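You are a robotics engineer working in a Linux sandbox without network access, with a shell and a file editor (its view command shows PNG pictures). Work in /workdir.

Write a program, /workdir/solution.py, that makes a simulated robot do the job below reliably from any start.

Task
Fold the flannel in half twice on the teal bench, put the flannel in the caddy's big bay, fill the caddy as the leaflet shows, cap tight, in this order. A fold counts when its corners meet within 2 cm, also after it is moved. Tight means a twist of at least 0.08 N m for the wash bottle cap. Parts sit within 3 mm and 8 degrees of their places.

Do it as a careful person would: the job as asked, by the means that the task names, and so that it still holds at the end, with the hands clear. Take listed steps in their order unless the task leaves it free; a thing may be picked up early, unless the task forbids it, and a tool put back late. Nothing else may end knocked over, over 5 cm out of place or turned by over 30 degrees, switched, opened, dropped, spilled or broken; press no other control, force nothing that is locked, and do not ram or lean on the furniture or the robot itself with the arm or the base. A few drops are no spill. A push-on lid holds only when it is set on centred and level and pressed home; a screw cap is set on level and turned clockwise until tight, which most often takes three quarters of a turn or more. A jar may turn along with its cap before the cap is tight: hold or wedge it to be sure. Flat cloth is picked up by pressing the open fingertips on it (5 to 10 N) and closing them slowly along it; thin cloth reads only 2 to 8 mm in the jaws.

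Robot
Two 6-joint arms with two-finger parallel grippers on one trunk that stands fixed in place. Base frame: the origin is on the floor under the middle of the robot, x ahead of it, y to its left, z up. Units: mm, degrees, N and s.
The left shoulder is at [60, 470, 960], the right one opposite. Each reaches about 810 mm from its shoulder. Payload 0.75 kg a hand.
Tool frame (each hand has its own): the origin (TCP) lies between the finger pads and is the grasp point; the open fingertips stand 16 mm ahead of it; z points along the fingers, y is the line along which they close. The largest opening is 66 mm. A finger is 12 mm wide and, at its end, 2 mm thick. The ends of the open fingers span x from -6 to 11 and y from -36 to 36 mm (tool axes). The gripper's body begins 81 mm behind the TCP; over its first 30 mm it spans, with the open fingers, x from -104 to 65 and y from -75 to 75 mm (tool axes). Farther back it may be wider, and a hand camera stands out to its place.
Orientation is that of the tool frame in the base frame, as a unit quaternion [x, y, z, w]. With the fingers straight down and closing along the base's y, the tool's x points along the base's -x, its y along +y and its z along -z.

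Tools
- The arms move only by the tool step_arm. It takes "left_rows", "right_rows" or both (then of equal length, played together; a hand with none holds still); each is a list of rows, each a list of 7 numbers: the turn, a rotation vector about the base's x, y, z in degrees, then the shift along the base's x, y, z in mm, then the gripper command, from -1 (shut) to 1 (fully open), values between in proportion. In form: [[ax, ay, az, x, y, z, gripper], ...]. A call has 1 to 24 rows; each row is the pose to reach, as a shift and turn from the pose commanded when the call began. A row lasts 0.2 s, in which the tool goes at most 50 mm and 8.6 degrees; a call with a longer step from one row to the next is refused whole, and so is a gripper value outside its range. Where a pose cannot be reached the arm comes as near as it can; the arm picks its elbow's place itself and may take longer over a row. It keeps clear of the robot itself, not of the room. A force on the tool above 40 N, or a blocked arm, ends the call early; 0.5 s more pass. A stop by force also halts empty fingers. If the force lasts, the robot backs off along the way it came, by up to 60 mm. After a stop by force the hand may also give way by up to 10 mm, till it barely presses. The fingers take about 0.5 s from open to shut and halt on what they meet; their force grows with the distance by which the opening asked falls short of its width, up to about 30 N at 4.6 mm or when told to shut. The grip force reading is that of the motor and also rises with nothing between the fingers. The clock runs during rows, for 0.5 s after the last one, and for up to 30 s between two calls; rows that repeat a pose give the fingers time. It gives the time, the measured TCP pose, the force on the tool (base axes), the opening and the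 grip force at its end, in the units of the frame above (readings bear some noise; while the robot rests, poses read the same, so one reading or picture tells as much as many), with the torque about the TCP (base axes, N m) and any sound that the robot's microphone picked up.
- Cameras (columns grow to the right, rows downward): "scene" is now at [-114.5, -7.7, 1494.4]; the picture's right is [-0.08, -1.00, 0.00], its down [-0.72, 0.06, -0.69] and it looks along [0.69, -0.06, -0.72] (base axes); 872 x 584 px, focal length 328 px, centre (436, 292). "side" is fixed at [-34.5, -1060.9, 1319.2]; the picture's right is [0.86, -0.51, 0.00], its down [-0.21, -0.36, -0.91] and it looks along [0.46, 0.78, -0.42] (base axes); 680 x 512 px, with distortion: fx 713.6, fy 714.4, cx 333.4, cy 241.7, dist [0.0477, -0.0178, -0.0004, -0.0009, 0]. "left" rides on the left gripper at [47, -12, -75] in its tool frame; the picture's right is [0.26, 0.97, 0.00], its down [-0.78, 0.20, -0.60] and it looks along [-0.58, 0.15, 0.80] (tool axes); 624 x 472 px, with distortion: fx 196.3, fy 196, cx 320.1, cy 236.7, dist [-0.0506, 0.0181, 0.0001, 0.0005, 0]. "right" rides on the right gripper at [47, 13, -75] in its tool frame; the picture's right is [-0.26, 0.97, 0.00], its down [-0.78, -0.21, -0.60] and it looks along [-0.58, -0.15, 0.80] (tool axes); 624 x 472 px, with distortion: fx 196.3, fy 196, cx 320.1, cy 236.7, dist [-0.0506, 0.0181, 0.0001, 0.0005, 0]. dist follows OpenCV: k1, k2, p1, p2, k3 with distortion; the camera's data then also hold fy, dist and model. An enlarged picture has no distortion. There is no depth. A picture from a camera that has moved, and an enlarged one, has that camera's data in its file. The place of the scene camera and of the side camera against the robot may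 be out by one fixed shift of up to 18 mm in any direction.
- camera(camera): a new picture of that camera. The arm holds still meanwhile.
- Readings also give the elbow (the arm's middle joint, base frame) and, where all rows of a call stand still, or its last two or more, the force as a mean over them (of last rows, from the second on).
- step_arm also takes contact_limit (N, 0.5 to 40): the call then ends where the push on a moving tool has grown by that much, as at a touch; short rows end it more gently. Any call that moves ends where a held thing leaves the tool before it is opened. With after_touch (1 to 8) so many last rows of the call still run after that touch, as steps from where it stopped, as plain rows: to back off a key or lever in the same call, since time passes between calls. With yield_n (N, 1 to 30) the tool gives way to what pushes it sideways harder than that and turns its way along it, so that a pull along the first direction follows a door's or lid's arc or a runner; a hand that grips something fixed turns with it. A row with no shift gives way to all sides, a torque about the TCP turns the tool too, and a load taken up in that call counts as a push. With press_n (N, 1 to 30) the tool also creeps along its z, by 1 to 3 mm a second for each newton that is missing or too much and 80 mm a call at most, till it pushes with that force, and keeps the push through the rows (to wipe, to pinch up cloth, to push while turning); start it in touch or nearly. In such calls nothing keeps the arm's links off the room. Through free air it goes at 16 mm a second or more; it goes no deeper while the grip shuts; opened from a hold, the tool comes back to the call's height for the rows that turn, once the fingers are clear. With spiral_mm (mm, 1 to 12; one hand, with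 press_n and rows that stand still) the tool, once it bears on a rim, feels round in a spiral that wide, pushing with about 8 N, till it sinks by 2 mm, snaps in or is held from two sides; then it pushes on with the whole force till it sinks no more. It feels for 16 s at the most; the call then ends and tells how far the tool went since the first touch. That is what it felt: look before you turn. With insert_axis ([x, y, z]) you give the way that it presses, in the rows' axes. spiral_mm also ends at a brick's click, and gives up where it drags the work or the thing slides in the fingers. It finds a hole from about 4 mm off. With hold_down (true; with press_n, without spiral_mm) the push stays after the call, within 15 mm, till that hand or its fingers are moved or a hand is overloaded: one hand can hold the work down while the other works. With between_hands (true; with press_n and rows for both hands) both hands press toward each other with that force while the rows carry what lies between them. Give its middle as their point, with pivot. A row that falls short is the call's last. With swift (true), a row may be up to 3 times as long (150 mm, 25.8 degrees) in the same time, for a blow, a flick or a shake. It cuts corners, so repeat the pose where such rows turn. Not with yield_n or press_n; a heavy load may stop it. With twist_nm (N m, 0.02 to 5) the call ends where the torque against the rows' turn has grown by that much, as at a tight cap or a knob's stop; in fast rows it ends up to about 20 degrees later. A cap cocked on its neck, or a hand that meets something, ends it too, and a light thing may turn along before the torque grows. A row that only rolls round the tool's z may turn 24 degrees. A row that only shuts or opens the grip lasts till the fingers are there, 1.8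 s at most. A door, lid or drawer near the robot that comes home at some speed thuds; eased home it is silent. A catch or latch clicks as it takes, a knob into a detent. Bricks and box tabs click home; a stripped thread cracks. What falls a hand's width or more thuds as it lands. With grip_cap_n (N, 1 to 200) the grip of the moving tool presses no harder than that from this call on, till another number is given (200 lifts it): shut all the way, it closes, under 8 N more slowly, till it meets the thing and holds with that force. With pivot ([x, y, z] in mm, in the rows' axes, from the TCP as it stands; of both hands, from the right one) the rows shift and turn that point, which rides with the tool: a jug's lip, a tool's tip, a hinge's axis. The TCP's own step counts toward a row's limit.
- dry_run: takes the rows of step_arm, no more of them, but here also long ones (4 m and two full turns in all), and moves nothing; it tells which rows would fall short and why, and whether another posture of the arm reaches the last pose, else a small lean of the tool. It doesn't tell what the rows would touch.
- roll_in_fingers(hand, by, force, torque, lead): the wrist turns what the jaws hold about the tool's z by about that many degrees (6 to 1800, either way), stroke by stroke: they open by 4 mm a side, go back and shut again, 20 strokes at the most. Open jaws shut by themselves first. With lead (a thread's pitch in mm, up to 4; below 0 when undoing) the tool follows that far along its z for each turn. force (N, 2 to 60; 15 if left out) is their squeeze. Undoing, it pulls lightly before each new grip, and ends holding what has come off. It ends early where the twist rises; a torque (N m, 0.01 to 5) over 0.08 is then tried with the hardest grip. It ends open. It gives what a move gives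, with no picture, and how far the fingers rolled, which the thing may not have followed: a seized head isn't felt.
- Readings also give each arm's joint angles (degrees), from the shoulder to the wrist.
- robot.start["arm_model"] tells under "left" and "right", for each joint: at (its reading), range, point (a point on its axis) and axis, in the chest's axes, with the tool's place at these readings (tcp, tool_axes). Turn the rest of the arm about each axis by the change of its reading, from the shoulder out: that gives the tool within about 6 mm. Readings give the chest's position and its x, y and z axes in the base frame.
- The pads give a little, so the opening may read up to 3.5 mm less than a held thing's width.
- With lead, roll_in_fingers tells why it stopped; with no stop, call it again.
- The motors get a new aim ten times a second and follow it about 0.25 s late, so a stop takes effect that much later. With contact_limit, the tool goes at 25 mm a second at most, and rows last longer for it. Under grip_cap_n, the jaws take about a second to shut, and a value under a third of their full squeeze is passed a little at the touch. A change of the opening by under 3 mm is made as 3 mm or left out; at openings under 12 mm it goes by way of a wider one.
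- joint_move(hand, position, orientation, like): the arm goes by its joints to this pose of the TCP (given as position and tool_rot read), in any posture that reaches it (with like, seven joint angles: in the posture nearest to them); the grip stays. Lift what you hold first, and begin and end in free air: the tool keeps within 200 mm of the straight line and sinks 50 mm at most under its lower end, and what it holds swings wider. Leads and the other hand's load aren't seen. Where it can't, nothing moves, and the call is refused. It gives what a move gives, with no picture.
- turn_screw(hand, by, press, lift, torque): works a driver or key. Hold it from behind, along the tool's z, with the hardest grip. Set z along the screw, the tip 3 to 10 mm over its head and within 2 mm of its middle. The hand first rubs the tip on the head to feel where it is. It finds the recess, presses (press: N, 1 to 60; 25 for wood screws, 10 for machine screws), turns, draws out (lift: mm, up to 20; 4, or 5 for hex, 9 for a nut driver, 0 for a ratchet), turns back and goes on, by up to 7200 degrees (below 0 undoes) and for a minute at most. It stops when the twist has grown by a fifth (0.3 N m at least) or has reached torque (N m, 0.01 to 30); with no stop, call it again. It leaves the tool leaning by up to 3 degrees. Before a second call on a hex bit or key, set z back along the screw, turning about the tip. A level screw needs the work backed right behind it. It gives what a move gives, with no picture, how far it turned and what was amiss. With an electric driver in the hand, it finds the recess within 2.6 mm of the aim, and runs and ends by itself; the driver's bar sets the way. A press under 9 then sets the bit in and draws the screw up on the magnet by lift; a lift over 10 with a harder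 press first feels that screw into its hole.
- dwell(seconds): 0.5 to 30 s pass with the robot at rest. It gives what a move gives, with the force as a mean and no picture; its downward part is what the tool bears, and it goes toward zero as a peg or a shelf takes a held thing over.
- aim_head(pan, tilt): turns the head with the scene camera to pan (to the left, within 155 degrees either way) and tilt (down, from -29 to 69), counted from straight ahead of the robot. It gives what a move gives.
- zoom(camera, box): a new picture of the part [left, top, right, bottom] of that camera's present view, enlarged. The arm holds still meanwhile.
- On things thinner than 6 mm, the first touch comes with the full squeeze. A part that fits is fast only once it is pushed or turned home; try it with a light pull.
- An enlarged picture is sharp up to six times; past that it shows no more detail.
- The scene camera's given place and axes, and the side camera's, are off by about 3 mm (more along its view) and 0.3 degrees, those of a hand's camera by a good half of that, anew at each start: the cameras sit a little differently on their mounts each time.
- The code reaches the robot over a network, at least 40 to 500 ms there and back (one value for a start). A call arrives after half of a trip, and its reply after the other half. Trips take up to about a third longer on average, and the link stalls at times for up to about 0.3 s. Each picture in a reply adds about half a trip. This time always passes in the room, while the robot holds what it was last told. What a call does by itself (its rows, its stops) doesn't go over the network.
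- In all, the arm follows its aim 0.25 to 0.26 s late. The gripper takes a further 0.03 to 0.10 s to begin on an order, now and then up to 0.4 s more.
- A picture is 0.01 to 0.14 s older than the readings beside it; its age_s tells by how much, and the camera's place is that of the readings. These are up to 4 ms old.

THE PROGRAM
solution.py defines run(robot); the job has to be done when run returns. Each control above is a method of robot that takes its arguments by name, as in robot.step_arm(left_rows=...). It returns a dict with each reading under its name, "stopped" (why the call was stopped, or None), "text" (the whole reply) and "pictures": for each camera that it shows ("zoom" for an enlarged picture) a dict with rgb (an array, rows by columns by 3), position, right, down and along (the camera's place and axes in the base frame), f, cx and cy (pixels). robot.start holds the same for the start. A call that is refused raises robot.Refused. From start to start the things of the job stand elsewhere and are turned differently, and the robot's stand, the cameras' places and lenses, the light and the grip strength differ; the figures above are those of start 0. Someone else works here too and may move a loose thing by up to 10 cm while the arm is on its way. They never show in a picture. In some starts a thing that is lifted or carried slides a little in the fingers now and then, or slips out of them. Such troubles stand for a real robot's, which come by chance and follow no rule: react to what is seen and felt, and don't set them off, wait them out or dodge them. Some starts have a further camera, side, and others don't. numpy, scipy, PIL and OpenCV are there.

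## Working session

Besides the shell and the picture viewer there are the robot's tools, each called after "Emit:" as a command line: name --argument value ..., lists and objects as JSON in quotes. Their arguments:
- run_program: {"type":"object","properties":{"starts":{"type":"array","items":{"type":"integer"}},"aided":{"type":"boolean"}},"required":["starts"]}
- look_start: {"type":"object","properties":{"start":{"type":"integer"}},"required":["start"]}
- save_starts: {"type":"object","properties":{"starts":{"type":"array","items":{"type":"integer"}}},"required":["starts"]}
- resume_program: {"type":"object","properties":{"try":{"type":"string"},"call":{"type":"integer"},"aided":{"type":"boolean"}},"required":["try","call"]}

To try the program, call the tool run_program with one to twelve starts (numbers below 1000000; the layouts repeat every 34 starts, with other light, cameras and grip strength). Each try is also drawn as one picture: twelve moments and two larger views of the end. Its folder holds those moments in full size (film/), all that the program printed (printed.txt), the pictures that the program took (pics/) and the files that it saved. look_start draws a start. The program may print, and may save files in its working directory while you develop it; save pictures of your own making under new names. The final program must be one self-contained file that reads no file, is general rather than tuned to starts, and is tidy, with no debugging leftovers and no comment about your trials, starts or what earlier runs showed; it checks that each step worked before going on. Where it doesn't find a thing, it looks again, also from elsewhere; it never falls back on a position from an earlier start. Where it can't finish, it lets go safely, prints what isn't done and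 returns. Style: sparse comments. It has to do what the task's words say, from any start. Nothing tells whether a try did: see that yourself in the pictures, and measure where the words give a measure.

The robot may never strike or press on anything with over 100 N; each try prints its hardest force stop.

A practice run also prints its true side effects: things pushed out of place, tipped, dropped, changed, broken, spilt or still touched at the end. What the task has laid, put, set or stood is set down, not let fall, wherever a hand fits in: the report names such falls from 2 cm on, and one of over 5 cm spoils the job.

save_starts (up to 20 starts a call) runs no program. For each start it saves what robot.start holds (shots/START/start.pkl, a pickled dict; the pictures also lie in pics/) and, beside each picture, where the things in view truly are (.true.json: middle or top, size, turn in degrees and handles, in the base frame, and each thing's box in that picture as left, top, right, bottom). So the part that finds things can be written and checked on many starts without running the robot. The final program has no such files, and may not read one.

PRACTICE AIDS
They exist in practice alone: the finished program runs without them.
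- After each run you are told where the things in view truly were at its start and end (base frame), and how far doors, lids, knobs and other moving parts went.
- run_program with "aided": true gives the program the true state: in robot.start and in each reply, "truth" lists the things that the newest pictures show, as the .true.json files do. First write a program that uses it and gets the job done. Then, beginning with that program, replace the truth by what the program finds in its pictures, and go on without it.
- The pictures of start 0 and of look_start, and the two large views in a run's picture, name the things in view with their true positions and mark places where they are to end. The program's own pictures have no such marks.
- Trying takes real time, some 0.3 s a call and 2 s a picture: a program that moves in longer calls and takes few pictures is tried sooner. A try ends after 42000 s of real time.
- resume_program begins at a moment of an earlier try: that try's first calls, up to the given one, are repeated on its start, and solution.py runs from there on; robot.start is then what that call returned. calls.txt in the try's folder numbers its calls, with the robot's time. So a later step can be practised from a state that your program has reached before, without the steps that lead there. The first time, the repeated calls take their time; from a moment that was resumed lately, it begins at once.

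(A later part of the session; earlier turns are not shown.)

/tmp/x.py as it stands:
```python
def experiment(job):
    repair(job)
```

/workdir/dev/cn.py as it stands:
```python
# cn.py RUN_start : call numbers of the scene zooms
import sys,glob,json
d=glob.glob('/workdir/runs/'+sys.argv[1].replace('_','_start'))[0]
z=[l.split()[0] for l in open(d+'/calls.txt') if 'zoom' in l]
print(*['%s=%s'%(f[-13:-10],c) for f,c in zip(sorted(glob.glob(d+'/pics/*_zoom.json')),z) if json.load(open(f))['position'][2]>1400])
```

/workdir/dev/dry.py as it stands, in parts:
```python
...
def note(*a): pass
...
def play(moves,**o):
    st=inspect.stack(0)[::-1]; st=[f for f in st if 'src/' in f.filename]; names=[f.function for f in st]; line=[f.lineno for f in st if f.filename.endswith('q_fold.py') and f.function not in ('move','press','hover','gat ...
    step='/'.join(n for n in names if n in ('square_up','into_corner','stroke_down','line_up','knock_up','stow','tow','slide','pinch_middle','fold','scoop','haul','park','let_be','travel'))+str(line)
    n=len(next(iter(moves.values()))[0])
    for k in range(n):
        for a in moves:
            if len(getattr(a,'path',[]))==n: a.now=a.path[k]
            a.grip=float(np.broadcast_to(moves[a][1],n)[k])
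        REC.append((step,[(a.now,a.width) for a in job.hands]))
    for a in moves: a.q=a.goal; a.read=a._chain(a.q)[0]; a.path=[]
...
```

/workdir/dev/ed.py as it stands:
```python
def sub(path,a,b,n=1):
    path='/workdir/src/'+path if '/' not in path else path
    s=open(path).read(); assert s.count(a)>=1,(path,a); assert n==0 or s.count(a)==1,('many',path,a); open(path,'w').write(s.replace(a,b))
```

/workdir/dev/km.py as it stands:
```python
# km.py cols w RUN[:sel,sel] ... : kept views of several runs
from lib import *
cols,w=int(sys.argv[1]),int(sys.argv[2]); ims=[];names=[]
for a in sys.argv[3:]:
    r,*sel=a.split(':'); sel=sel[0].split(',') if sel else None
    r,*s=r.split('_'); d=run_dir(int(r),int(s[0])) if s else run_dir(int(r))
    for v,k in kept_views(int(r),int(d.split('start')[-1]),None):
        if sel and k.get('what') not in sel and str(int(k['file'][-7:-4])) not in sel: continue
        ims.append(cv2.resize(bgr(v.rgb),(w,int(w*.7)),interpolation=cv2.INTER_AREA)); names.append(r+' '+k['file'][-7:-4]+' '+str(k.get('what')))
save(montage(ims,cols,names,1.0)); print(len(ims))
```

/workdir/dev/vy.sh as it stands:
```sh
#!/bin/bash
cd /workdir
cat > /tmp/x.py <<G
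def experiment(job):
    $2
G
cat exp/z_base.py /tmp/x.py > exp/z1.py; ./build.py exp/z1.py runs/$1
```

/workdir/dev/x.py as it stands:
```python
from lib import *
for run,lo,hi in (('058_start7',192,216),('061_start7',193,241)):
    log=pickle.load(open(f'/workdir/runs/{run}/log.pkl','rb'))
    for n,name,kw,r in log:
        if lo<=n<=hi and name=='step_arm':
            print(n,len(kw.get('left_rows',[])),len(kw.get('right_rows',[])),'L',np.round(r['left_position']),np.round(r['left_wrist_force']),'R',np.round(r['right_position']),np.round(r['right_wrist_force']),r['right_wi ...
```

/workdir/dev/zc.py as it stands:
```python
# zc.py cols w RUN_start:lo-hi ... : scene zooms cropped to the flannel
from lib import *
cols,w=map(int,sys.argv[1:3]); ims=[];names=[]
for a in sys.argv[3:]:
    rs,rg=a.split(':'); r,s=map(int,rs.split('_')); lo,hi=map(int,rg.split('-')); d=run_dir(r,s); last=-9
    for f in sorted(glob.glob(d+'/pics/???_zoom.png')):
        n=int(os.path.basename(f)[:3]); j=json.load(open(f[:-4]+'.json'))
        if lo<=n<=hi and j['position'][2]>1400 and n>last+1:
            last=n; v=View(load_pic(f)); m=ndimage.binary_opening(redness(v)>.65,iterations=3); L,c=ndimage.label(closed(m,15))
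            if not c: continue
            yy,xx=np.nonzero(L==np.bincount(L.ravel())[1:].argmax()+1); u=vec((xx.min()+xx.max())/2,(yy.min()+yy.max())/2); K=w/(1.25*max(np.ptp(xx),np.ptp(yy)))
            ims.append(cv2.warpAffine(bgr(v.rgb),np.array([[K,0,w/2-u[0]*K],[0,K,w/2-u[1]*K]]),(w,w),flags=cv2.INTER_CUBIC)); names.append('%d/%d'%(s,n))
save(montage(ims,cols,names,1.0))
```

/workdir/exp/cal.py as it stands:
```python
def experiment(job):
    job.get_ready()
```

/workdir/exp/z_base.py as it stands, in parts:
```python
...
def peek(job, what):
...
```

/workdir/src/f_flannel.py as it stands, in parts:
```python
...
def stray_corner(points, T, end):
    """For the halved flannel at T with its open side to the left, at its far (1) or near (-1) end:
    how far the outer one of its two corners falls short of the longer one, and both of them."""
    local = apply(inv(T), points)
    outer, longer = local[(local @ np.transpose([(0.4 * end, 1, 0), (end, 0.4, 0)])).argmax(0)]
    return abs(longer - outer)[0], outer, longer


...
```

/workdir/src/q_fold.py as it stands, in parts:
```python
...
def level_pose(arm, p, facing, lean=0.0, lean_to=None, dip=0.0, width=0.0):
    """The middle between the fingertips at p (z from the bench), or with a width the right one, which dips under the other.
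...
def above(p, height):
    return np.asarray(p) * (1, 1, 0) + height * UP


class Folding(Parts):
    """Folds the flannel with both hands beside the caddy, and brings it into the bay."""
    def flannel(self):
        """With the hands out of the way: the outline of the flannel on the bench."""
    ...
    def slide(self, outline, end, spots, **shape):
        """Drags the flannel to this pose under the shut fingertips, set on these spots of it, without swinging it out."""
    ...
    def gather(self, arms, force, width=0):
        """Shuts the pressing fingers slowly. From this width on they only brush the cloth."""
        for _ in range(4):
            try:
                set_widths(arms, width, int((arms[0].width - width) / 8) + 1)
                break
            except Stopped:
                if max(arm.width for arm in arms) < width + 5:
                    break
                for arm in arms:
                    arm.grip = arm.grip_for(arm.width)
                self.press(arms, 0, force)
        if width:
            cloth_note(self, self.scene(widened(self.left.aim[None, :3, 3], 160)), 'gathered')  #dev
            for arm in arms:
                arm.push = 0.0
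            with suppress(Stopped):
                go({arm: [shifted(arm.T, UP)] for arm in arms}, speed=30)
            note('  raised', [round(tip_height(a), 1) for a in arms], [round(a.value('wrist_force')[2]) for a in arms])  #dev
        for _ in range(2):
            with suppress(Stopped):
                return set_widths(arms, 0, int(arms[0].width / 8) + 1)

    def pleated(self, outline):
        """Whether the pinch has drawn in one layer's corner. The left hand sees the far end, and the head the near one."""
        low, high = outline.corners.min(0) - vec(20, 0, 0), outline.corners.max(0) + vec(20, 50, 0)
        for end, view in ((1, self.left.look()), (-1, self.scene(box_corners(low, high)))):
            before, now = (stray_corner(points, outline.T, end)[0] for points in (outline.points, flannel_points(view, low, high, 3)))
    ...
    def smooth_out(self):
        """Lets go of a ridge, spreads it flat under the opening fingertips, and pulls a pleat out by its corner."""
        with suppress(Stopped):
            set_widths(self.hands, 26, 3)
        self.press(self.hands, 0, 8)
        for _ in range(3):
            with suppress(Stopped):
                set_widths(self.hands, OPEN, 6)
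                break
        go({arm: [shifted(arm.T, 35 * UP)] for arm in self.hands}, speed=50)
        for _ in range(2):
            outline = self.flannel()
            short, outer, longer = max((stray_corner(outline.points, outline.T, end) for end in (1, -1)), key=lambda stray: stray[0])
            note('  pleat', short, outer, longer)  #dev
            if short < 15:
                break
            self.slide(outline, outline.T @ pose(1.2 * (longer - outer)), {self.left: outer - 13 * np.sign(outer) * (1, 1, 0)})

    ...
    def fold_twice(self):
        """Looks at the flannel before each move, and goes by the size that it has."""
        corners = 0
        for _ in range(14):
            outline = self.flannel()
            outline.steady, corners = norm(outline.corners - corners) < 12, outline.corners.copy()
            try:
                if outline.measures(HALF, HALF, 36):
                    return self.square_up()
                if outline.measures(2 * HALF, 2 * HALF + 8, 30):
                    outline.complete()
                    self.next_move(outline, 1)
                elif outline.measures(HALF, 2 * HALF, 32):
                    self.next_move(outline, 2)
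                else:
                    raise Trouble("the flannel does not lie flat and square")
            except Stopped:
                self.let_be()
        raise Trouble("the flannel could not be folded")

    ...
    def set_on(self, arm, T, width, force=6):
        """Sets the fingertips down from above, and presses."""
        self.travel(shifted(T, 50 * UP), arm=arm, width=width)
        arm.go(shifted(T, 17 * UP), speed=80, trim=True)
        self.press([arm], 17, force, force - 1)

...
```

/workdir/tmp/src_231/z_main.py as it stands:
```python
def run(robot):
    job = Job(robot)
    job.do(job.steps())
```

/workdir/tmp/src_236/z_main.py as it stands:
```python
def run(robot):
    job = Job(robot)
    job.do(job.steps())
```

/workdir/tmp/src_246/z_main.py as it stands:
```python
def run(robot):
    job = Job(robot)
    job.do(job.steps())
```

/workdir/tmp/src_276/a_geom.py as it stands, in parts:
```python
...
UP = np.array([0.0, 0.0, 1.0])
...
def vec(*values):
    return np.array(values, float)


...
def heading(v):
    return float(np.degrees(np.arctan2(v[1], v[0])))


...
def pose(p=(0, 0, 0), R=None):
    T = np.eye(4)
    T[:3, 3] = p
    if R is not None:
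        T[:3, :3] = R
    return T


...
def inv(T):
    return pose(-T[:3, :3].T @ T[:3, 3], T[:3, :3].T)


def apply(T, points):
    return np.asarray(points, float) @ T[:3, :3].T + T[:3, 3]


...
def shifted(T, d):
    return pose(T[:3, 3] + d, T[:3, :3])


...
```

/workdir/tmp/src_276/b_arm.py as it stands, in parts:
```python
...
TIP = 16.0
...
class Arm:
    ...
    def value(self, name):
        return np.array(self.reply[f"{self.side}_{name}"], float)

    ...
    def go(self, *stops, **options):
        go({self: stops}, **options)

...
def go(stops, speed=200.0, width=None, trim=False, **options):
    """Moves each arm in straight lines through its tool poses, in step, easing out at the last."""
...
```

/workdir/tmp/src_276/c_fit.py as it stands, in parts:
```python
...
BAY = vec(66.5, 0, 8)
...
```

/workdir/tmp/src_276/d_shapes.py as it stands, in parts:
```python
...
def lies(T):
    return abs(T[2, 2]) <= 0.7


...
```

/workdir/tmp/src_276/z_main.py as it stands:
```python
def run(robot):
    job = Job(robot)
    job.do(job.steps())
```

Emit:
resume_program --try "246_start1084" --call 99 --aided true

```text
start 1084: the program ran to its end; ended at 287 s after 45 calls; force stops 0; side effects: none; picture: runs/277_start1084/film.png
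truly, at the start (base frame, mm): flannel middle [443.0, 256.0, 741.0], its own corners [[252.0, 368.0, 741.0], [329.0, 76.0, 741.0], [624.0, 148.0, 741.0], [547.0, 440.0, 743.0]], 100% lying open; teal bench top [570.0, 30.0, 740.0], turned -90.0 degrees; caddy's big bay top [501.0, -120.0, 748.0], turned -90.0 degrees; velvet record brush middle [661.0, -369.0, 758.0], turned -31.0 degrees; record wash bottle middle [372.0, -451.0, 780.0], turned -60.0 degrees; record weight middle [388.0, -341.0, 758.0], turned 41.0 degrees; spindle adapter middle [523.0, -446.0, 749.0], turned -149.0 degrees; spindle adapter middle [617.0, -278.0, 749.0], turned 58.0 degrees; stylus brush middle [275.0, -323.0, 760.0], turned -61.0 degrees; wash bottle cap middle [372.0, -264.0, 749.0], turned 17.0 degrees; record care caddy middle [435.0, -120.0, 761.0], turned -90.0 degrees; leaflet middle [749.0, 38.0, 873.0], turned -100.0 degrees; brush stand middle [545.0, -285.0, 749.0], turned -180.0 degrees
truly, at the end (base frame, mm): flannel middle [412.0, 80.0, 748.0], its own corners [[350.0, 161.0, 741.0], [325.0, 138.0, 742.0], [324.0, 136.0, 741.0], [341.0, 133.0, 742.0]], 28% lying open; teal bench top [570.0, 30.0, 740.0], turned -90.0 degrees; caddy's big bay top [501.0, -120.0, 748.0], turned -90.0 degrees; velvet record brush middle [661.0, -369.0, 758.0], turned -31.0 degrees; record wash bottle middle [372.0, -451.0, 780.0], turned -60.0 degrees; record weight middle [388.0, -341.0, 758.0], turned 41.0 degrees; spindle adapter middle [523.0, -446.0, 749.0], turned -149.0 degrees; spindle adapter middle [617.0, -278.0, 749.0], turned 58.0 degrees; stylus brush middle [275.0, -323.0, 760.0], turned -61.0 degrees; wash bottle cap middle [372.0, -264.0, 749.0], turned 17.0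 degrees; record care caddy middle [435.0, -120.0, 761.0], turned -90.0 degrees; leaflet middle [749.0, 38.0, 873.0], turned -100.0 degrees; brush stand middle [545.0, -285.0, 749.0], turned -180.0 degrees
```

```bash
cd /workdir/dev; grep -v press ../runs/277_start1084/notes.txt | cut -c1-170; python3 km.py 4 470 277:stray,flannel,laid
```

```text
[33 206s]   stray 1 0.00 29.67
[33 206s] pleated True
[33 206s] ST first w [4.0, 2.8] h [1.9, 2.6] out 61 in 31 AD [-32  29   0] BC [3 3 1] AB [235  55  -1] max 272
[44 229s] outline [[220.0, 133.0], [247.0, -14.0], [532.0, 44.0], [478.0, 194.0]] [302.47 160.2 ] 13.39
[44 229s]    TRUE flannel [[489, 192, 1], [227, 130, 2], [226, 127, 1], [523, 165, 1]] top 18.00 AB 43 DC 3 max 299
[44 229s] ST look w [66.0, 66.0] h [282.3, 281.7] out 33 in 3 AD [-34  27   0] BC [1 3 1] AB [262  62  -1] max 299
[44 229s]   pleat 27.79 [130.05  76.71   0.  ] [157.85  42.34   0.  ]
[48 239s]   slid [('left', array([-7.5,  5.9,  5.7]))]
[52 248s] outline [[233.0, 143.0], [244.0, -5.0], [530.0, 11.0], [519.0, 163.0]] [301.55 155.39] 3.81
[52 248s]    TRUE flannel [[531, 159, 1], [241, 140, 2], [240, 138, 1], [542, 135, 1]] top 18.00 AB 26 DC 2 max 302
[52 248s] ST look w [0.0, 66.0] h [283.0, 281.7] out 12 in 0 AD [-11  24   0] BC [1 2 1] AB [290  19  -1] max 302
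[52 248s]   pleat 2.19 [-142.79   75.64    0.  ] [-144.99   72.78    0.  ]
[53 248s] outline [[233.0, 143.0], [244.0, -5.0], [530.0, 11.0], [519.0, 163.0]] [301.55 155.39] 3.81
[53 248s]    TRUE flannel [[531, 159, 1], [241, 140, 2], [240, 138, 1], [542, 135, 1]] top 18.00 AB 26 DC 2 max 302
[53 248s] ST look w [0.0, 66.0] h [283.0, 281.7] out 12 in 0 AD [-11  24   0] BC [1 2 1] AB [290  19  -1] max 302
[57 259s]   line left 5.75
[58 259s]   line right 0.00
[62 264s]   tips [('left', array([-0.19,  0.33,  0.21])), ('right', array([ 0.13, -2.21,  0.5 ]))]
[64 267s]    TRUE gathered [[510, 165, 1], [255, 152, 3], [255, 150, 1], [520, 141, 1]] top 27.00 AB 26 DC 3 max 265
[65 269s]   raised [np.float64(2.4), np.float64(0.1)] [-3, -3]
[67 271s]    TRUE pinched [[510, 155, 1], [254, 146, 3], [254, 144, 1], [523, 130, 1]] top 31.00 AB 28 DC 3 max 269
[67 271s]   ridge left 3.00
[67 271s]   ridge right 2.80
[69 271s]   stray 1 0.93 12.24
[69 271s]   stray -1 2.19 2.13
[71 276s]    TRUE lifted [[407, 155, 35], [367, 134, 28], [369, 133, 22], [397, 137, 27]] top 189.00 AB 22 DC 6 max 46
[72 278s] CHECKPOINT hung2
[75 287s] CHECKPOINT fold2
[76 287s] CORN laid [[350, 161, 1], [341, 133, 2], [324, 136, 1], [325, 138, 2]] top 29.00 max 36
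[76 287s]    w [28.0, 28.0] [[472.0, 140.0, 70.0], [473.0, 41.0, 71.0]]
[76 287s] ST laid w [28.0, 28.0] h [67.8, 67.3] out 269 in 285 AD [ 9 28 -1] BC [1 2 1] AB [25 23 -1] max 36
[76 287s] END wall 153.48 cpu 2.13
6
```

View /workdir/tmp/a.png

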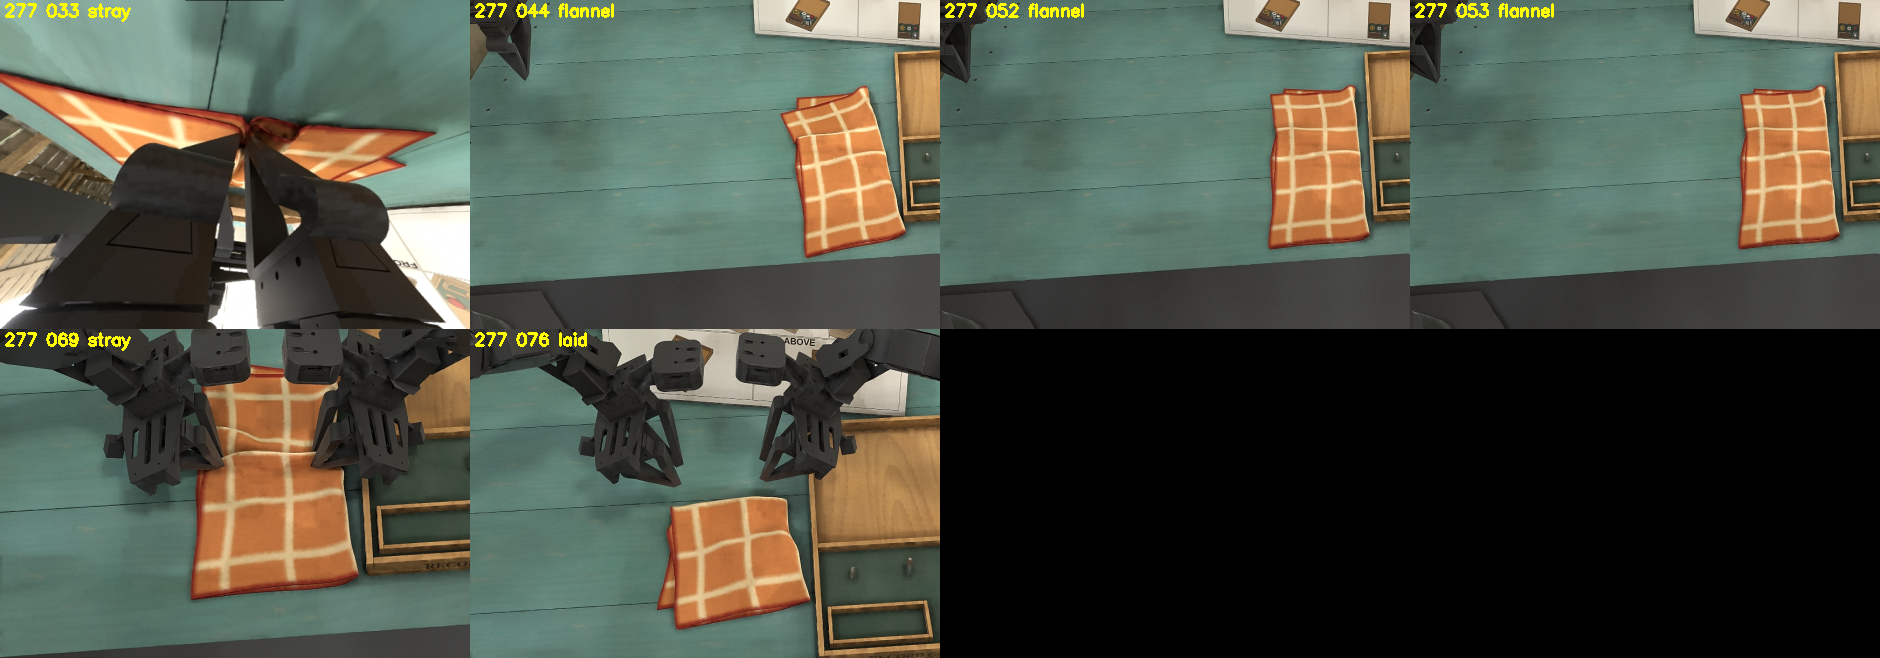

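```bash
cd /workdir/dev && cat > /tmp/e.py <<'E'
from ed import sub
sub('f_flannel.py', '''falls short of the longer one, and both of them."""''', '''falls short of the longer one, and where it lies."""''')
sub('f_flannel.py', '''[0], outer, longer
''', '''[0], outer
''')
sub('q_fold.py', '''        for _ in range(2):
            outline = self.flannel()
            short, outer, longer = max((stray_corner(outline.points, outline.T, end) for end in (1, -1)), key=lambda stray: stray[0])
            note('  pleat', short, outer, longer)  #dev
            if short < 15:
                break
            self.slide(outline, outline.T @ pose(1.2 * (longer - outer)), {self.left: outer - 13 * np.sign(outer) * (1, 1, 0)})
''', '''        for _ in range(3):
            outline = self.flannel()
            short, corner = max((stray_corner(outline.points, outline.T, end) for end in (1, -1)), key=lambda stray: stray[0])
            note('  pleat', short, corner)  #dev
            if short < 15:
                break
            out = vec(np.sign(corner[0]), 1, 0)
            spot, pull = corner - 13 * out, out * (short + 20, -6, 0)
            if apply(outline.T, spot + pull)[0] < 240:  # too near the bench's edge
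                spot, pull = vec(125, 0, 0), vec(50, 8, 0)
            self.slide(outline, outline.T @ pose(pull), {self.left: spot})
''')
E
python3 - < /tmp/e.py; cd ..; dev/vy.sh 247_start1083/ck_cal.pkl 'repair(job, False)'
```

```text
resume at call 31
2508 lines
```

Emit:
resume_program --try "246_start1083" --call 125 --aided true

```text
start 1083: the program ran to its end; ended at 365 s after 41 calls; force stops 0; side effects: none; picture: runs/278_start1083/film.png
truly, at the start (base frame, mm): flannel middle [504.0, 295.0, 741.0], its own corners [[400.0, 491.0, 741.0], [312.0, 202.0, 741.0], [600.0, 107.0, 741.0], [689.0, 396.0, 743.0]], 100% lying open; teal bench top [620.0, 80.0, 740.0], turned -90.0 degrees; caddy's big bay top [551.0, -70.0, 748.0], turned -90.0 degrees; velvet record brush middle [423.0, -326.0, 758.0], turned -174.0 degrees; record wash bottle middle [437.0, -256.0, 780.0], turned 109.0 degrees; record weight middle [337.0, -250.0, 758.0], turned -115.0 degrees; spindle adapter middle [545.0, -431.0, 749.0], turned 11.0 degrees; spindle adapter middle [527.0, -244.0, 749.0], turned -9.0 degrees; stylus brush middle [650.0, -312.0, 760.0], turned -111.0 degrees; wash bottle cap middle [413.0, -438.0, 749.0], turned -100.0 degrees; brush stand middle [595.0, -235.0, 749.0], turned 180.0 degrees; record care caddy middle [485.0, -70.0, 761.0], turned -90.0 degrees
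truly, at the end (base frame, mm): flannel middle [418.0, 132.0, 743.0], its own corners [[551.0, 232.0, 741.0], [274.0, 191.0, 743.0], [262.0, 180.0, 741.0], [561.0, 217.0, 741.0]], 51% lying open; teal bench top [620.0, 80.0, 740.0], turned -90.0 degrees; caddy's big bay top [551.0, -70.0, 748.0], turned -90.0 degrees; velvet record brush middle [423.0, -326.0, 758.0], turned -174.0 degrees; record wash bottle middle [437.0, -256.0, 780.0], turned 109.0 degrees; record weight middle [337.0, -250.0, 758.0], turned -115.0 degrees; spindle adapter middle [545.0, -431.0, 749.0], turned 11.0 degrees; spindle adapter middle [527.0, -244.0, 749.0], turned -9.0 degrees; stylus brush middle [650.0, -312.0, 760.0], turned -111.0 degrees; wash bottle cap middle [413.0, -438.0, 749.0], turned -100.0 degrees; record care caddy middle [485.0, -70.0, 761.0], turned -90.0 degrees
```

```bash
cd /workdir/dev; grep -v -e press -e TRUE ../runs/278_start1083/notes.txt | cut -c1-170; python3 km.py 4 470 278:stray,flannel,laid
```

```text
[33 279s]   stray 1 0.00 0.99
[33 279s]   stray -1 0.00 21.12
[33 279s] pleated True
[33 279s] ST first w [8.4, 2.8] h [3.6, 5.3] out 81 in 55 AD [-7 15  1] BC [19  9  0] AB [221  -7   1] max 247
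[45 307s] outline [[283.0, 189.0], [274.0, 56.0], [565.0, 37.0], [567.0, 183.0]] [296.44 151.68] -2.41
[45 307s] ST look w [66.0, 66.0] h [286.8, 288.2] out 31 in 7 AD [-8 18  0] BC [16  7  2] AB [271 -13  -2] max 296
[45 307s]   pleat 17.56 [-125.58   76.53    0.  ]
[52 321s]   slid [('left', array([ 4.5, -2.5,  1.2]))]
[56 329s] outline [[245.0, 181.0], [257.0, 45.0], [551.0, 58.0], [538.0, 204.0]] [303.33 150.99] 4.02
[56 329s] ST look w [0.0, 66.0] h [287.8, 288.2] out 22 in 1 AD [-9 16  0] BC [12 10  9] AB [280  12  -2] max 301
[56 329s]   pleat 18.80 [-129.45   80.26    0.  ]
[61 341s]   slid [('left', array([-11.6,   5.5,   5.1]))]
[65 350s] outline [[292.0, 186.0], [299.0, 52.0], [600.0, 67.0], [581.0, 212.0]] [306.89 152.21] 4.41
[65 350s] ST look w [0.0, 66.0] h [287.5, 288.2] out 23 in 0 AD [-9 16  0] BC [14 10  2] AB [279  15  -2] max 302
[65 350s]   pleat 15.80 [-130.39   78.      0.  ]
[71 362s]   slid [('left', array([ 4.2, -3.9, -2. ]))]
[72 364s] END wall 105.43 cpu 1.81
4
```

View /workdir/tmp/a.png

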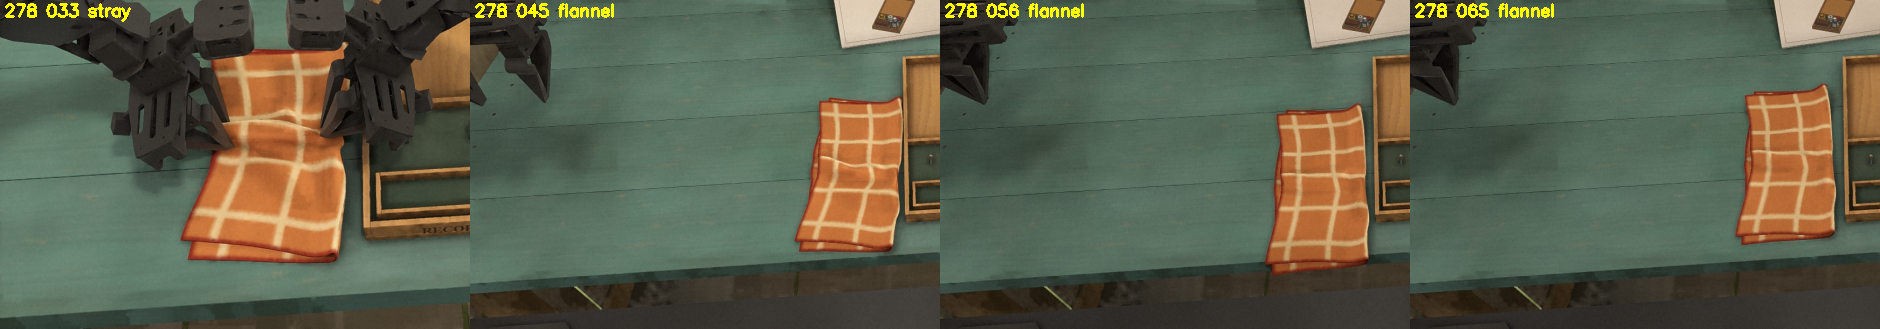

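```bash
cd /workdir/dev && cat > /tmp/e.py <<'E'
from ed import sub
sub('q_fold.py', '''            if short < 15:
                break
            out = vec(np.sign(corner[0]), 1, 0)
            spot, pull = corner - 13 * out, out * (short + 20, -6, 0)
            if apply(outline.T, spot + pull)[0] < 240:  # too near the bench's edge
''', '''            if short < 20:
                break
            out = vec(np.sign(corner[0]), 1, 0)
            spot, pull = corner - 12 * out, out * (short + 20, -6, 0)
            if apply(outline.T, spot + pull)[0] < self.area[0] - 205:  # too near the bench's edge
''')
sub('q_fold.py', "        for _ in range(14):\n            outline = self.flannel()", "        for _ in range(18):\n            outline = self.flannel()")
E
python3 - < /tmp/e.py; python3 cn.py 276_1096; python3 zc.py 4 470 276_1096:225-330; cd ..; dev/vy.sh 247_start1084/ck_cal.pkl 'repair(job, False); job.flannel()'
```

```text
009=7 041=32 057=43 085=64 102=77 128=99 129=100 152=119 175=139 176=140 195=157 214=174 230=189 248=206 265=221 275=230 285=239 294=248 304=257 305=258
resume at call 31
2508 lines
```

View /workdir/tmp/a.png

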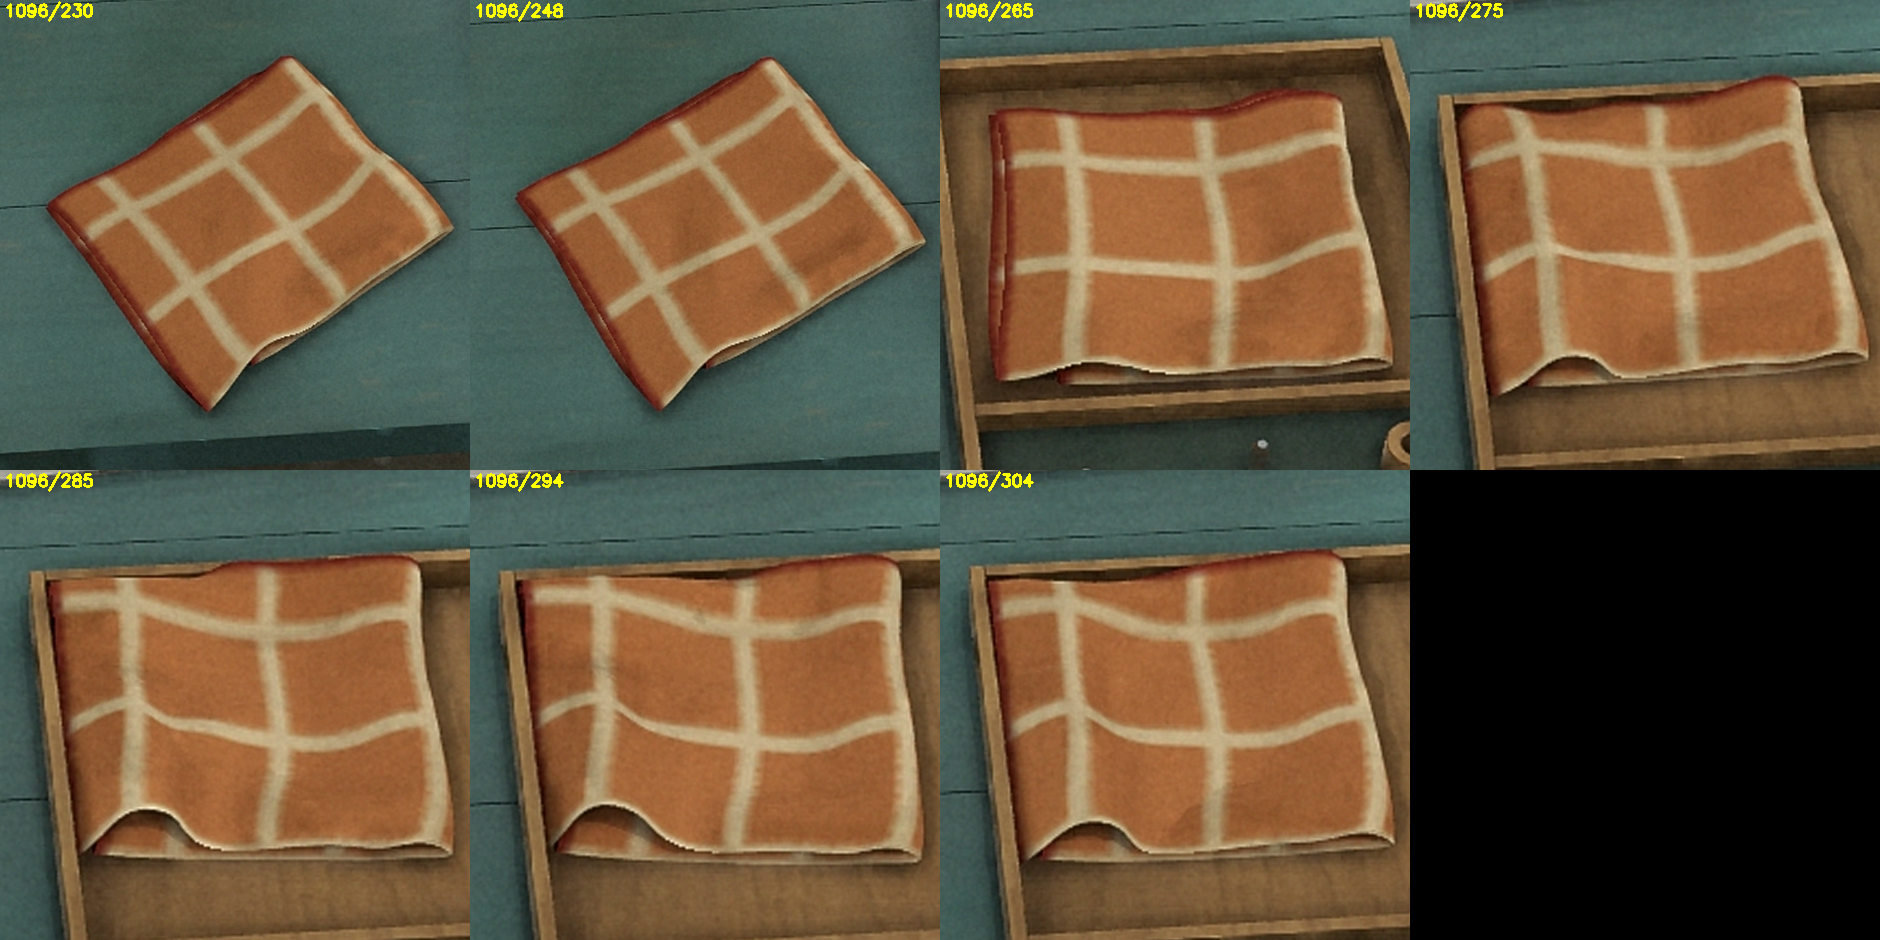

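Emit:
resume_program --try "246_start1084" --call 99 --aided true

```text
start 1084: the program ran to its end; ended at 248 s after 22 calls; force stops 0; side effects: none; picture: runs/279_start1084/film.png
truly, at the start (base frame, mm): flannel middle [443.0, 256.0, 741.0], its own corners [[252.0, 368.0, 741.0], [329.0, 76.0, 741.0], [624.0, 148.0, 741.0], [547.0, 440.0, 743.0]], 100% lying open; teal bench top [570.0, 30.0, 740.0], turned -90.0 degrees; caddy's big bay top [501.0, -120.0, 748.0], turned -90.0 degrees; velvet record brush middle [661.0, -369.0, 758.0], turned -31.0 degrees; record wash bottle middle [372.0, -451.0, 780.0], turned -60.0 degrees; record weight middle [388.0, -341.0, 758.0], turned 41.0 degrees; spindle adapter middle [523.0, -446.0, 749.0], turned -149.0 degrees; spindle adapter middle [617.0, -278.0, 749.0], turned 58.0 degrees; stylus brush middle [275.0, -323.0, 760.0], turned -61.0 degrees; wash bottle cap middle [372.0, -264.0, 749.0], turned 17.0 degrees; record care caddy middle [435.0, -120.0, 761.0], turned -90.0 degrees; leaflet middle [749.0, 38.0, 873.0], turned -100.0 degrees; brush stand middle [545.0, -285.0, 749.0], turned -180.0 degrees
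truly, at the end (base frame, mm): flannel middle [394.0, 88.0, 742.0], its own corners [[535.0, 189.0, 741.0], [240.0, 140.0, 742.0], [239.0, 138.0, 741.0], [540.0, 166.0, 741.0]], 51% lying open; teal bench top [570.0, 30.0, 740.0], turned -90.0 degrees; caddy's big bay top [501.0, -120.0, 748.0], turned -90.0 degrees; velvet record brush middle [661.0, -369.0, 758.0], turned -31.0 degrees; record wash bottle middle [372.0, -451.0, 780.0], turned -60.0 degrees; record weight middle [388.0, -341.0, 758.0], turned 41.0 degrees; spindle adapter middle [523.0, -446.0, 749.0], turned -149.0 degrees; spindle adapter middle [617.0, -278.0, 749.0], turned 58.0 degrees; stylus brush middle [275.0, -323.0, 760.0], turned -61.0 degrees; wash bottle cap middle [372.0, -264.0, 749.0], turned 17.0 degrees; brush stand middle [545.0, -285.0, 749.0], turned -180.0 degrees
```

```bash
cd /workdir/dev; grep -v -e press -e TRUE ../runs/279_start1084/notes.txt | cut -c1-170
```

```text
[33 206s]   stray 1 0.00 29.81
[33 206s] pleated True
[33 206s] ST first w [4.0, 2.8] h [2.1, 2.6] out 61 in 31 AD [-32  29   0] BC [3 3 1] AB [235  55  -1] max 272
[44 228s] outline [[220.0, 132.0], [247.0, -14.0], [531.0, 42.0], [482.0, 193.0]] [303.41 160.29] 12.90
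[44 228s] ST look w [66.0, 65.5] h [281.8, 281.6] out 31 in 2 AD [-32  27   0] BC [1 3 1] AB [265  60  -1] max 300
[44 228s]   pleat 26.14 [132.55  77.11   0.  ]
[48 239s]   slid [('left', array([-9.2,  2.8,  7.2]))]
[52 247s] outline [[232.0, 143.0], [255.0, -3.0], [538.0, 38.0], [523.0, 193.0]] [303.07 157.27] 8.39
[52 247s] ST look w [0.0, 65.5] h [282.1, 281.6] out 3 in 0 AD [-5 23  0] BC [1 2 1] AB [295  49  -1] max 302
[52 247s]   pleat 2.42 [-144.88   73.16    0.  ]
[53 247s] outline [[232.0, 143.0], [254.0, -2.0], [538.0, 38.0], [523.0, 193.0]] [303.07 157.27] 8.26
[53 247s] ST look w [0.0, 65.5] h [282.1, 281.6] out 3 in 0 AD [-5 23  0] BC [1 2 1] AB [295  49  -1] max 302
[53 247s] END wall 58.03 cpu 1.29
```

```bash
cd /workdir/dev && ls ../runs/276_start1096 ../runs/276_start1096/film | head -40; cat tc.py; cat ../build.py
```

```text
../runs/276_start1096:
calls.txt
film
film.png
pics
printed.txt
solution.py

../runs/276_start1096/film:
00_0s.png
01_33s.png
02_75s.png
03_133s.png
04_197s.png
05_274s.png
06_385s.png
07_537s.png
08_698s.png
09_861s.png
10_1006s.png
11_1187s.png
# tc.py RUN.. : the bay's corner in the last packet view of final runs
from lib import *
ims=[];names=[]
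for r in sys.argv[1:]:
  for d in sorted(glob.glob('/workdir/runs/%s*'%r)):
    s=int(d.split('start')[-1]); c={t['name']:t for t in truth(s%34)}['record care caddy']['centre']; C=flat_pose(c[0],c[1])
    fs=[f for f in sorted(glob.glob(d+'/pics/*_zoom.png')) if json.load(open(f[:-4]+'.json'))['position'][2]>1400]
    vs=[View(load_pic(f)) for f in fs[-4:]]
    vs=[v for v in vs if v.sees(v.project(apply(C,(160,200,20))[None]),0).all() and v.sees(v.project(apply(C,(160,-100,20))[None]),0).all()]
    if not vs: continue
    v=vs[-1]; w=copy.copy(v); w.hide(apply(C,box_corners((0,-40,10),(165,103,35))))
    fit=fit_caddy(w,C,np.diag(vec(12,12,11,.35*DEG,.35*DEG,2*DEG)**2)); v.T=C@inv(fit.T)@v.T
    bay=C@pose(above(BAY,0)); low,high=bay[:3,3]+vec(-300,-115,0),bay[:3,3]+vec(135,450,0)
    local=apply(inv(bay),flannel_points(v,low,high,12,0.65))
    u=v.project(apply(bay,(82,87,15))); K=5; W=250
    M=np.array([[K,0,W/2-u[0]*K],[0,K,W/2-u[1]*K]])
    ims.append(cv2.warpAffine(bgr(v.rgb),M,(W,W),flags=cv2.INTER_CUBIC)); names.append('%d %.0f'%(s,(local@vec(1,1,0)).max()))
save(montage(ims,6,names,1.0))
#!/usr/bin/env python3
"""build.py final | build.py exp/x.py [checkpoint.pkl]"""
import sys, glob, re, base64, zlib, pickle, os
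SRC = os.environ.get('SRC', '/workdir/src')
parts = [open(f).read().rstrip('\n') for f in sorted(glob.glob(SRC + '/[a-y]_*.py'))]
if sys.argv[1] == 'final':
    text = '\n\n\n'.join(parts + [open(SRC + '/z_main.py').read()])
    text = '\n'.join(l for l in text.split('\n') if not l.rstrip().endswith('#dev'))
else:
    state = ''
    if len(sys.argv) > 2:
        raw = open(sys.argv[2], 'rb').read(); state = base64.b64encode(zlib.compress(raw)).decode()
        print('resume at call', pickle.loads(raw)['call'])
    text = '\n\n\n'.join(parts + [open('/workdir/dev/harness.py').read(), 'STATE = %r' % state, open(sys.argv[1]).read()])
compile(text, 'solution.py', 'exec')
names = re.findall(r'^(?:def|class) (\w+)', text, re.M)
assert len(names) == len(set(names)), [n for n in names if names.count(n) > 1]
open('/workdir/solution.py', 'w').write(text); print(len(text.split('\n')), 'lines')
```

```bash
cd /workdir && ./build.py exp/cal.py
```

```text
2359 lines
```

Emit:
run_program --starts '[1096]' --aided true

```text
start 1096: the program ran to its end; ended at 63 s after 31 calls; force stops 0; side effects: none; picture: runs/280_start1096/film.png
truly, at the start (base frame, mm): flannel middle [473.0, 139.0, 741.0], its own corners [[279.0, 246.0, 741.0], [364.0, -44.0, 741.0], [657.0, 36.0, 741.0], [572.0, 326.0, 743.0]], 100% lying open; teal bench top [620.0, -20.0, 740.0], turned -90.0 degrees; caddy's big bay top [551.0, -170.0, 748.0], turned -90.0 degrees; velvet record brush middle [380.0, -457.0, 758.0], turned 79.0 degrees; record wash bottle middle [300.0, -397.0, 780.0], turned 140.0 degrees; record weight middle [536.0, -434.0, 758.0], turned -77.0 degrees; spindle adapter middle [678.0, -541.0, 749.0], turned 123.0 degrees; spindle adapter middle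 [672.0, -350.0, 749.0], turned 26.0 degrees; stylus brush middle [502.0, -345.0, 760.0], turned 83.0 degrees; wash bottle cap middle [505.0, -545.0, 749.0], turned -125.0 degrees; record care caddy middle [485.0, -170.0, 761.0], turned -90.0 degrees; brush stand middle [595.0, -335.0, 749.0], turned -180.0 degrees
truly, at the end (base frame, mm): flannel middle [473.0, 139.0, 741.0], its own corners [[279.0, 246.0, 741.0], [364.0, -44.0, 741.0], [657.0, 36.0, 741.0], [572.0, 326.0, 743.0]], 100% lying open; teal bench top [620.0, -20.0, 740.0], turned -90.0 degrees; caddy's big bay top [551.0, -170.0, 748.0], turned -90.0 degrees; velvet record brush middle [380.0, -457.0, 758.0], turned 79.0 degrees; record wash bottle middle [300.0, -397.0, 780.0], turned 140.0 degrees; record weight middle [536.0, -434.0, 758.0], turned -77.0 degrees; spindle adapter middle [678.0, -541.0, 749.0], turned 123.0 degrees; spindle adapter middle [672.0, -350.0, 749.0], turned 26.0 degrees; stylus brush middle [502.0, -345.0, 760.0], turned 83.0 degrees; wash bottle cap middle [505.0, -545.0, 749.0], turned -125.0 degrees; brush stand middle [595.0, -335.0, 749.0], turned -180.0 degrees; record care caddy middle [485.0, -170.0, 761.0], turned -90.0 degrees
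```

```bash
cd /workdir && cat >> exp/z_base.py <<'E'
def traced_drag(job, force=6):
    def drag(poses, spot, width):
        arm = job.right; corner = job.bay @ pose((92, 97, 0))
        first, *way = (level_pose(arm, above(apply(T, spot), BAY[2] + 3), heading(T[:3, 1]) - 12) for T in poses)
        def tell(T, what):
            note('tip', apply(inv(corner) @ arm.T, (4, 0, TIP)) - (0, 0, BAY[2]), 'want', apply(inv(corner) @ T, (4, 0, TIP))[:2], 'F', arm.value('wrist_force'), 'push', arm.push); peek(job, what)
        job.set_on(arm, first, width, force); tell(first, 'on')
        for k, T in enumerate(way):
            arm.go(T, speed=40); tell(T, 's%d' % k)
        arm.go(shifted(arm.aim, 50 * UP), speed=60); peek(job, 'up')
    Folding.drag = lambda self, *a: drag(*a[:3])
E
dev/vy.sh 280_start1096/ck_cal.pkl 'revive(job); peeking(job); traced_drag(job); o = job.packet(); job.into_corner(o, job.bay @ pose((92, 97, 0)), 42); job.let_be(); job.packet()'
```

```text
resume at call 31
2519 lines
```

Emit:
resume_program --try "276_start1096" --call 221 --aided true

```text
start 1096: the program ran to its end; ended at 621 s after 28 calls; force stops 0; side effects: none; picture: runs/281_start1096/film.png
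truly, at the start (base frame, mm): flannel middle [473.0, 139.0, 741.0], its own corners [[279.0, 246.0, 741.0], [364.0, -44.0, 741.0], [657.0, 36.0, 741.0], [572.0, 326.0, 743.0]], 100% lying open; teal bench top [620.0, -20.0, 740.0], turned -90.0 degrees; caddy's big bay top [551.0, -170.0, 748.0], turned -90.0 degrees; velvet record brush middle [380.0, -457.0, 758.0], turned 79.0 degrees; record wash bottle middle [300.0, -397.0, 780.0], turned 140.0 degrees; record weight middle [536.0, -434.0, 758.0], turned -77.0 degrees; spindle adapter middle [678.0, -541.0, 749.0], turned 123.0 degrees; spindle adapter middle [672.0, -350.0, 749.0], turned 26.0 degrees; stylus brush middle [502.0, -345.0, 760.0], turned 83.0 degrees; wash bottle cap middle [505.0, -545.0, 749.0], turned -125.0 degrees; record care caddy middle [485.0, -170.0, 761.0], turned -90.0 degrees; brush stand middle [595.0, -335.0, 749.0], turned -180.0 degrees
truly, at the end (base frame, mm): flannel middle [574.0, -141.0, 754.0], its own corners [[643.0, -76.0, 749.0], [643.0, -74.0, 751.0], [642.0, -74.0, 749.0], [642.0, -83.0, 751.0]], 25% lying open; teal bench top [620.0, -20.0, 740.0], turned -90.0 degrees; caddy's big bay top [552.0, -170.0, 748.0], turned -90.0 degrees; velvet record brush middle [380.0, -457.0, 758.0], turned 79.0 degrees; record wash bottle middle [300.0, -397.0, 780.0], turned 140.0 degrees; record weight middle [536.0, -434.0, 758.0], turned -77.0 degrees; spindle adapter middle [678.0, -541.0, 749.0], turned 123.0 degrees; spindle adapter middle [672.0, -350.0, 749.0], turned 26.0 degrees; stylus brush middle [502.0, -345.0, 760.0], turned 83.0 degrees; wash bottle cap middle [505.0, -545.0, 749.0], turned -125.0 degrees; brush stand middle [595.0, -335.0, 749.0], turned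 -180.0 degrees; record care caddy middle [485.0, -170.0, 761.0], turned -90.0 degrees
```

```bash
cd /workdir/dev; grep -v -e TRUE ../runs/281_start1096/notes.txt | cut -c1-190; python3 km.py 4 470 281:on,s0,s1,s2,s3,s4,s5,s6,up,look
```

```text
[34 579s] follow 0.90 883 [ 0.02 -0.03  0.11 -0.02  0.01 -0.01]
[34 579s] packet [[-73.0, 87.0], [-71.0, -69.0], [74.0, -76.0], [77.0, 71.0]] [164.06 158.87] -2.30 45.00
[35 579s] PEEK look [[-21, -28, 1], [-22, -41, 2], [-18, -22, 4], [-17, -25, 6]] top 22.00 max 20
[35 579s] creases [168.94 166.02]
[35 579s]   knock 152.71 -170.30 -161.07 short 146.13
[38 589s]   press [('right', '10.2 push 6.0 f 6.3', array([-6.2, -4.2]))]
[38 589s] tip [ -90.92 -123.44    2.3 ] want [ -90.62 -122.34] F [-6.2 -4.2  7.8] push 6.00
[39 589s] PEEK on [[-21, -28, 1], [-22, -41, 2], [-18, -22, 4], [-17, -25, 6]] top 19.00 max 20
[40 592s] tip [-117.07 -124.      2.59] want [-119.51 -122.01] F [ 9.9  4.9 -0.8] push 6.00
[41 592s] PEEK s0 [[-43, -28, 1], [-44, -41, 2], [-41, -22, 5], [-43, -25, 6]] top 20.00 max 19
[42 596s] tip [ -56.71 -124.61    2.26] want [ -52.58 -127.45] F [-13.7  -4.7   5.6] push 6.00
[43 596s] PEEK s1 [[-2, -28, 1], [-1, -41, 3], [-1, -21, 4], [-1, -23, 6]] top 21.00 max 20
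[44 598s] tip [ -67.47 -127.71    2.59] want [ -67.28 -126.07] F [13.   5.1 -2.3] push 6.00
[45 598s] PEEK s2 [[-2, -33, 1], [-3, -45, 2], [-2, -24, 4], [-2, -25, 6]] top 20.00 max 21
[46 601s] tip [-65.83 -70.95   2.62] want [-69.51 -66.3 ] F [-2.8 -2.3  4.6] push 6.00
[47 601s] PEEK s3 [[-6, -1, 1], [-4, -3, 4], [-4, -1, 3], [-2, -1, 4]] top 28.00 max 5
[48 604s] tip [-69.04 -89.01   2.43] want [-68. -90.] F [13.   7.  -1.8] push 6.00
[49 604s] PEEK s4 [[-7, -10, 1], [-8, -20, 3], [-7, -1, 1], [-6, -1, 2]] top 23.00 max 19
[50 606s] tip [-51.53 -89.95   2.99] want [-48.58 -92.75] F [-8.5 -2.3  5.8] push 6.00
[51 606s] PEEK s5 [[-2, -10, 1], [-1, -20, 3], [-2, -1, 1], [-1, -1, 2]] top 26.00 max 19
[52 608s] tip [-57.97 -77.83   3.39] want [-59.74 -73.65] F [12.2  5.4  0.3] push 6.00
[53 608s] PEEK s6 [[-1, -2, 1], [-2, -10, 3], [-2, -1, 1], [-1, -1, 3]] top 25.00 max 9
[55 611s] PEEK up [[-1, -3, 1], [-2, -10, 3], [-2, -1, 1], [-1, -1, 3]] top 24.00 max 9
[58 618s] follow 0.89 828 [ 0.26 -0.2  -0.29 -0.06  0.02 -0.02]
[58 618s] packet [[-60.0, 94.0], [-39.0, -48.0], [109.0, -36.0], [102.0, 96.0]] [166.84 144.36] 4.11 45.00
[59 618s] PEEK look [[-1, -3, 1], [-2, -10, 3], [-2, -1, 1], [-1, -1, 3]] top 24.00 max 9
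[59 618s] creases [146.19 123.85]
[59 618s] END wall 106.65 cpu 2.61
11
```

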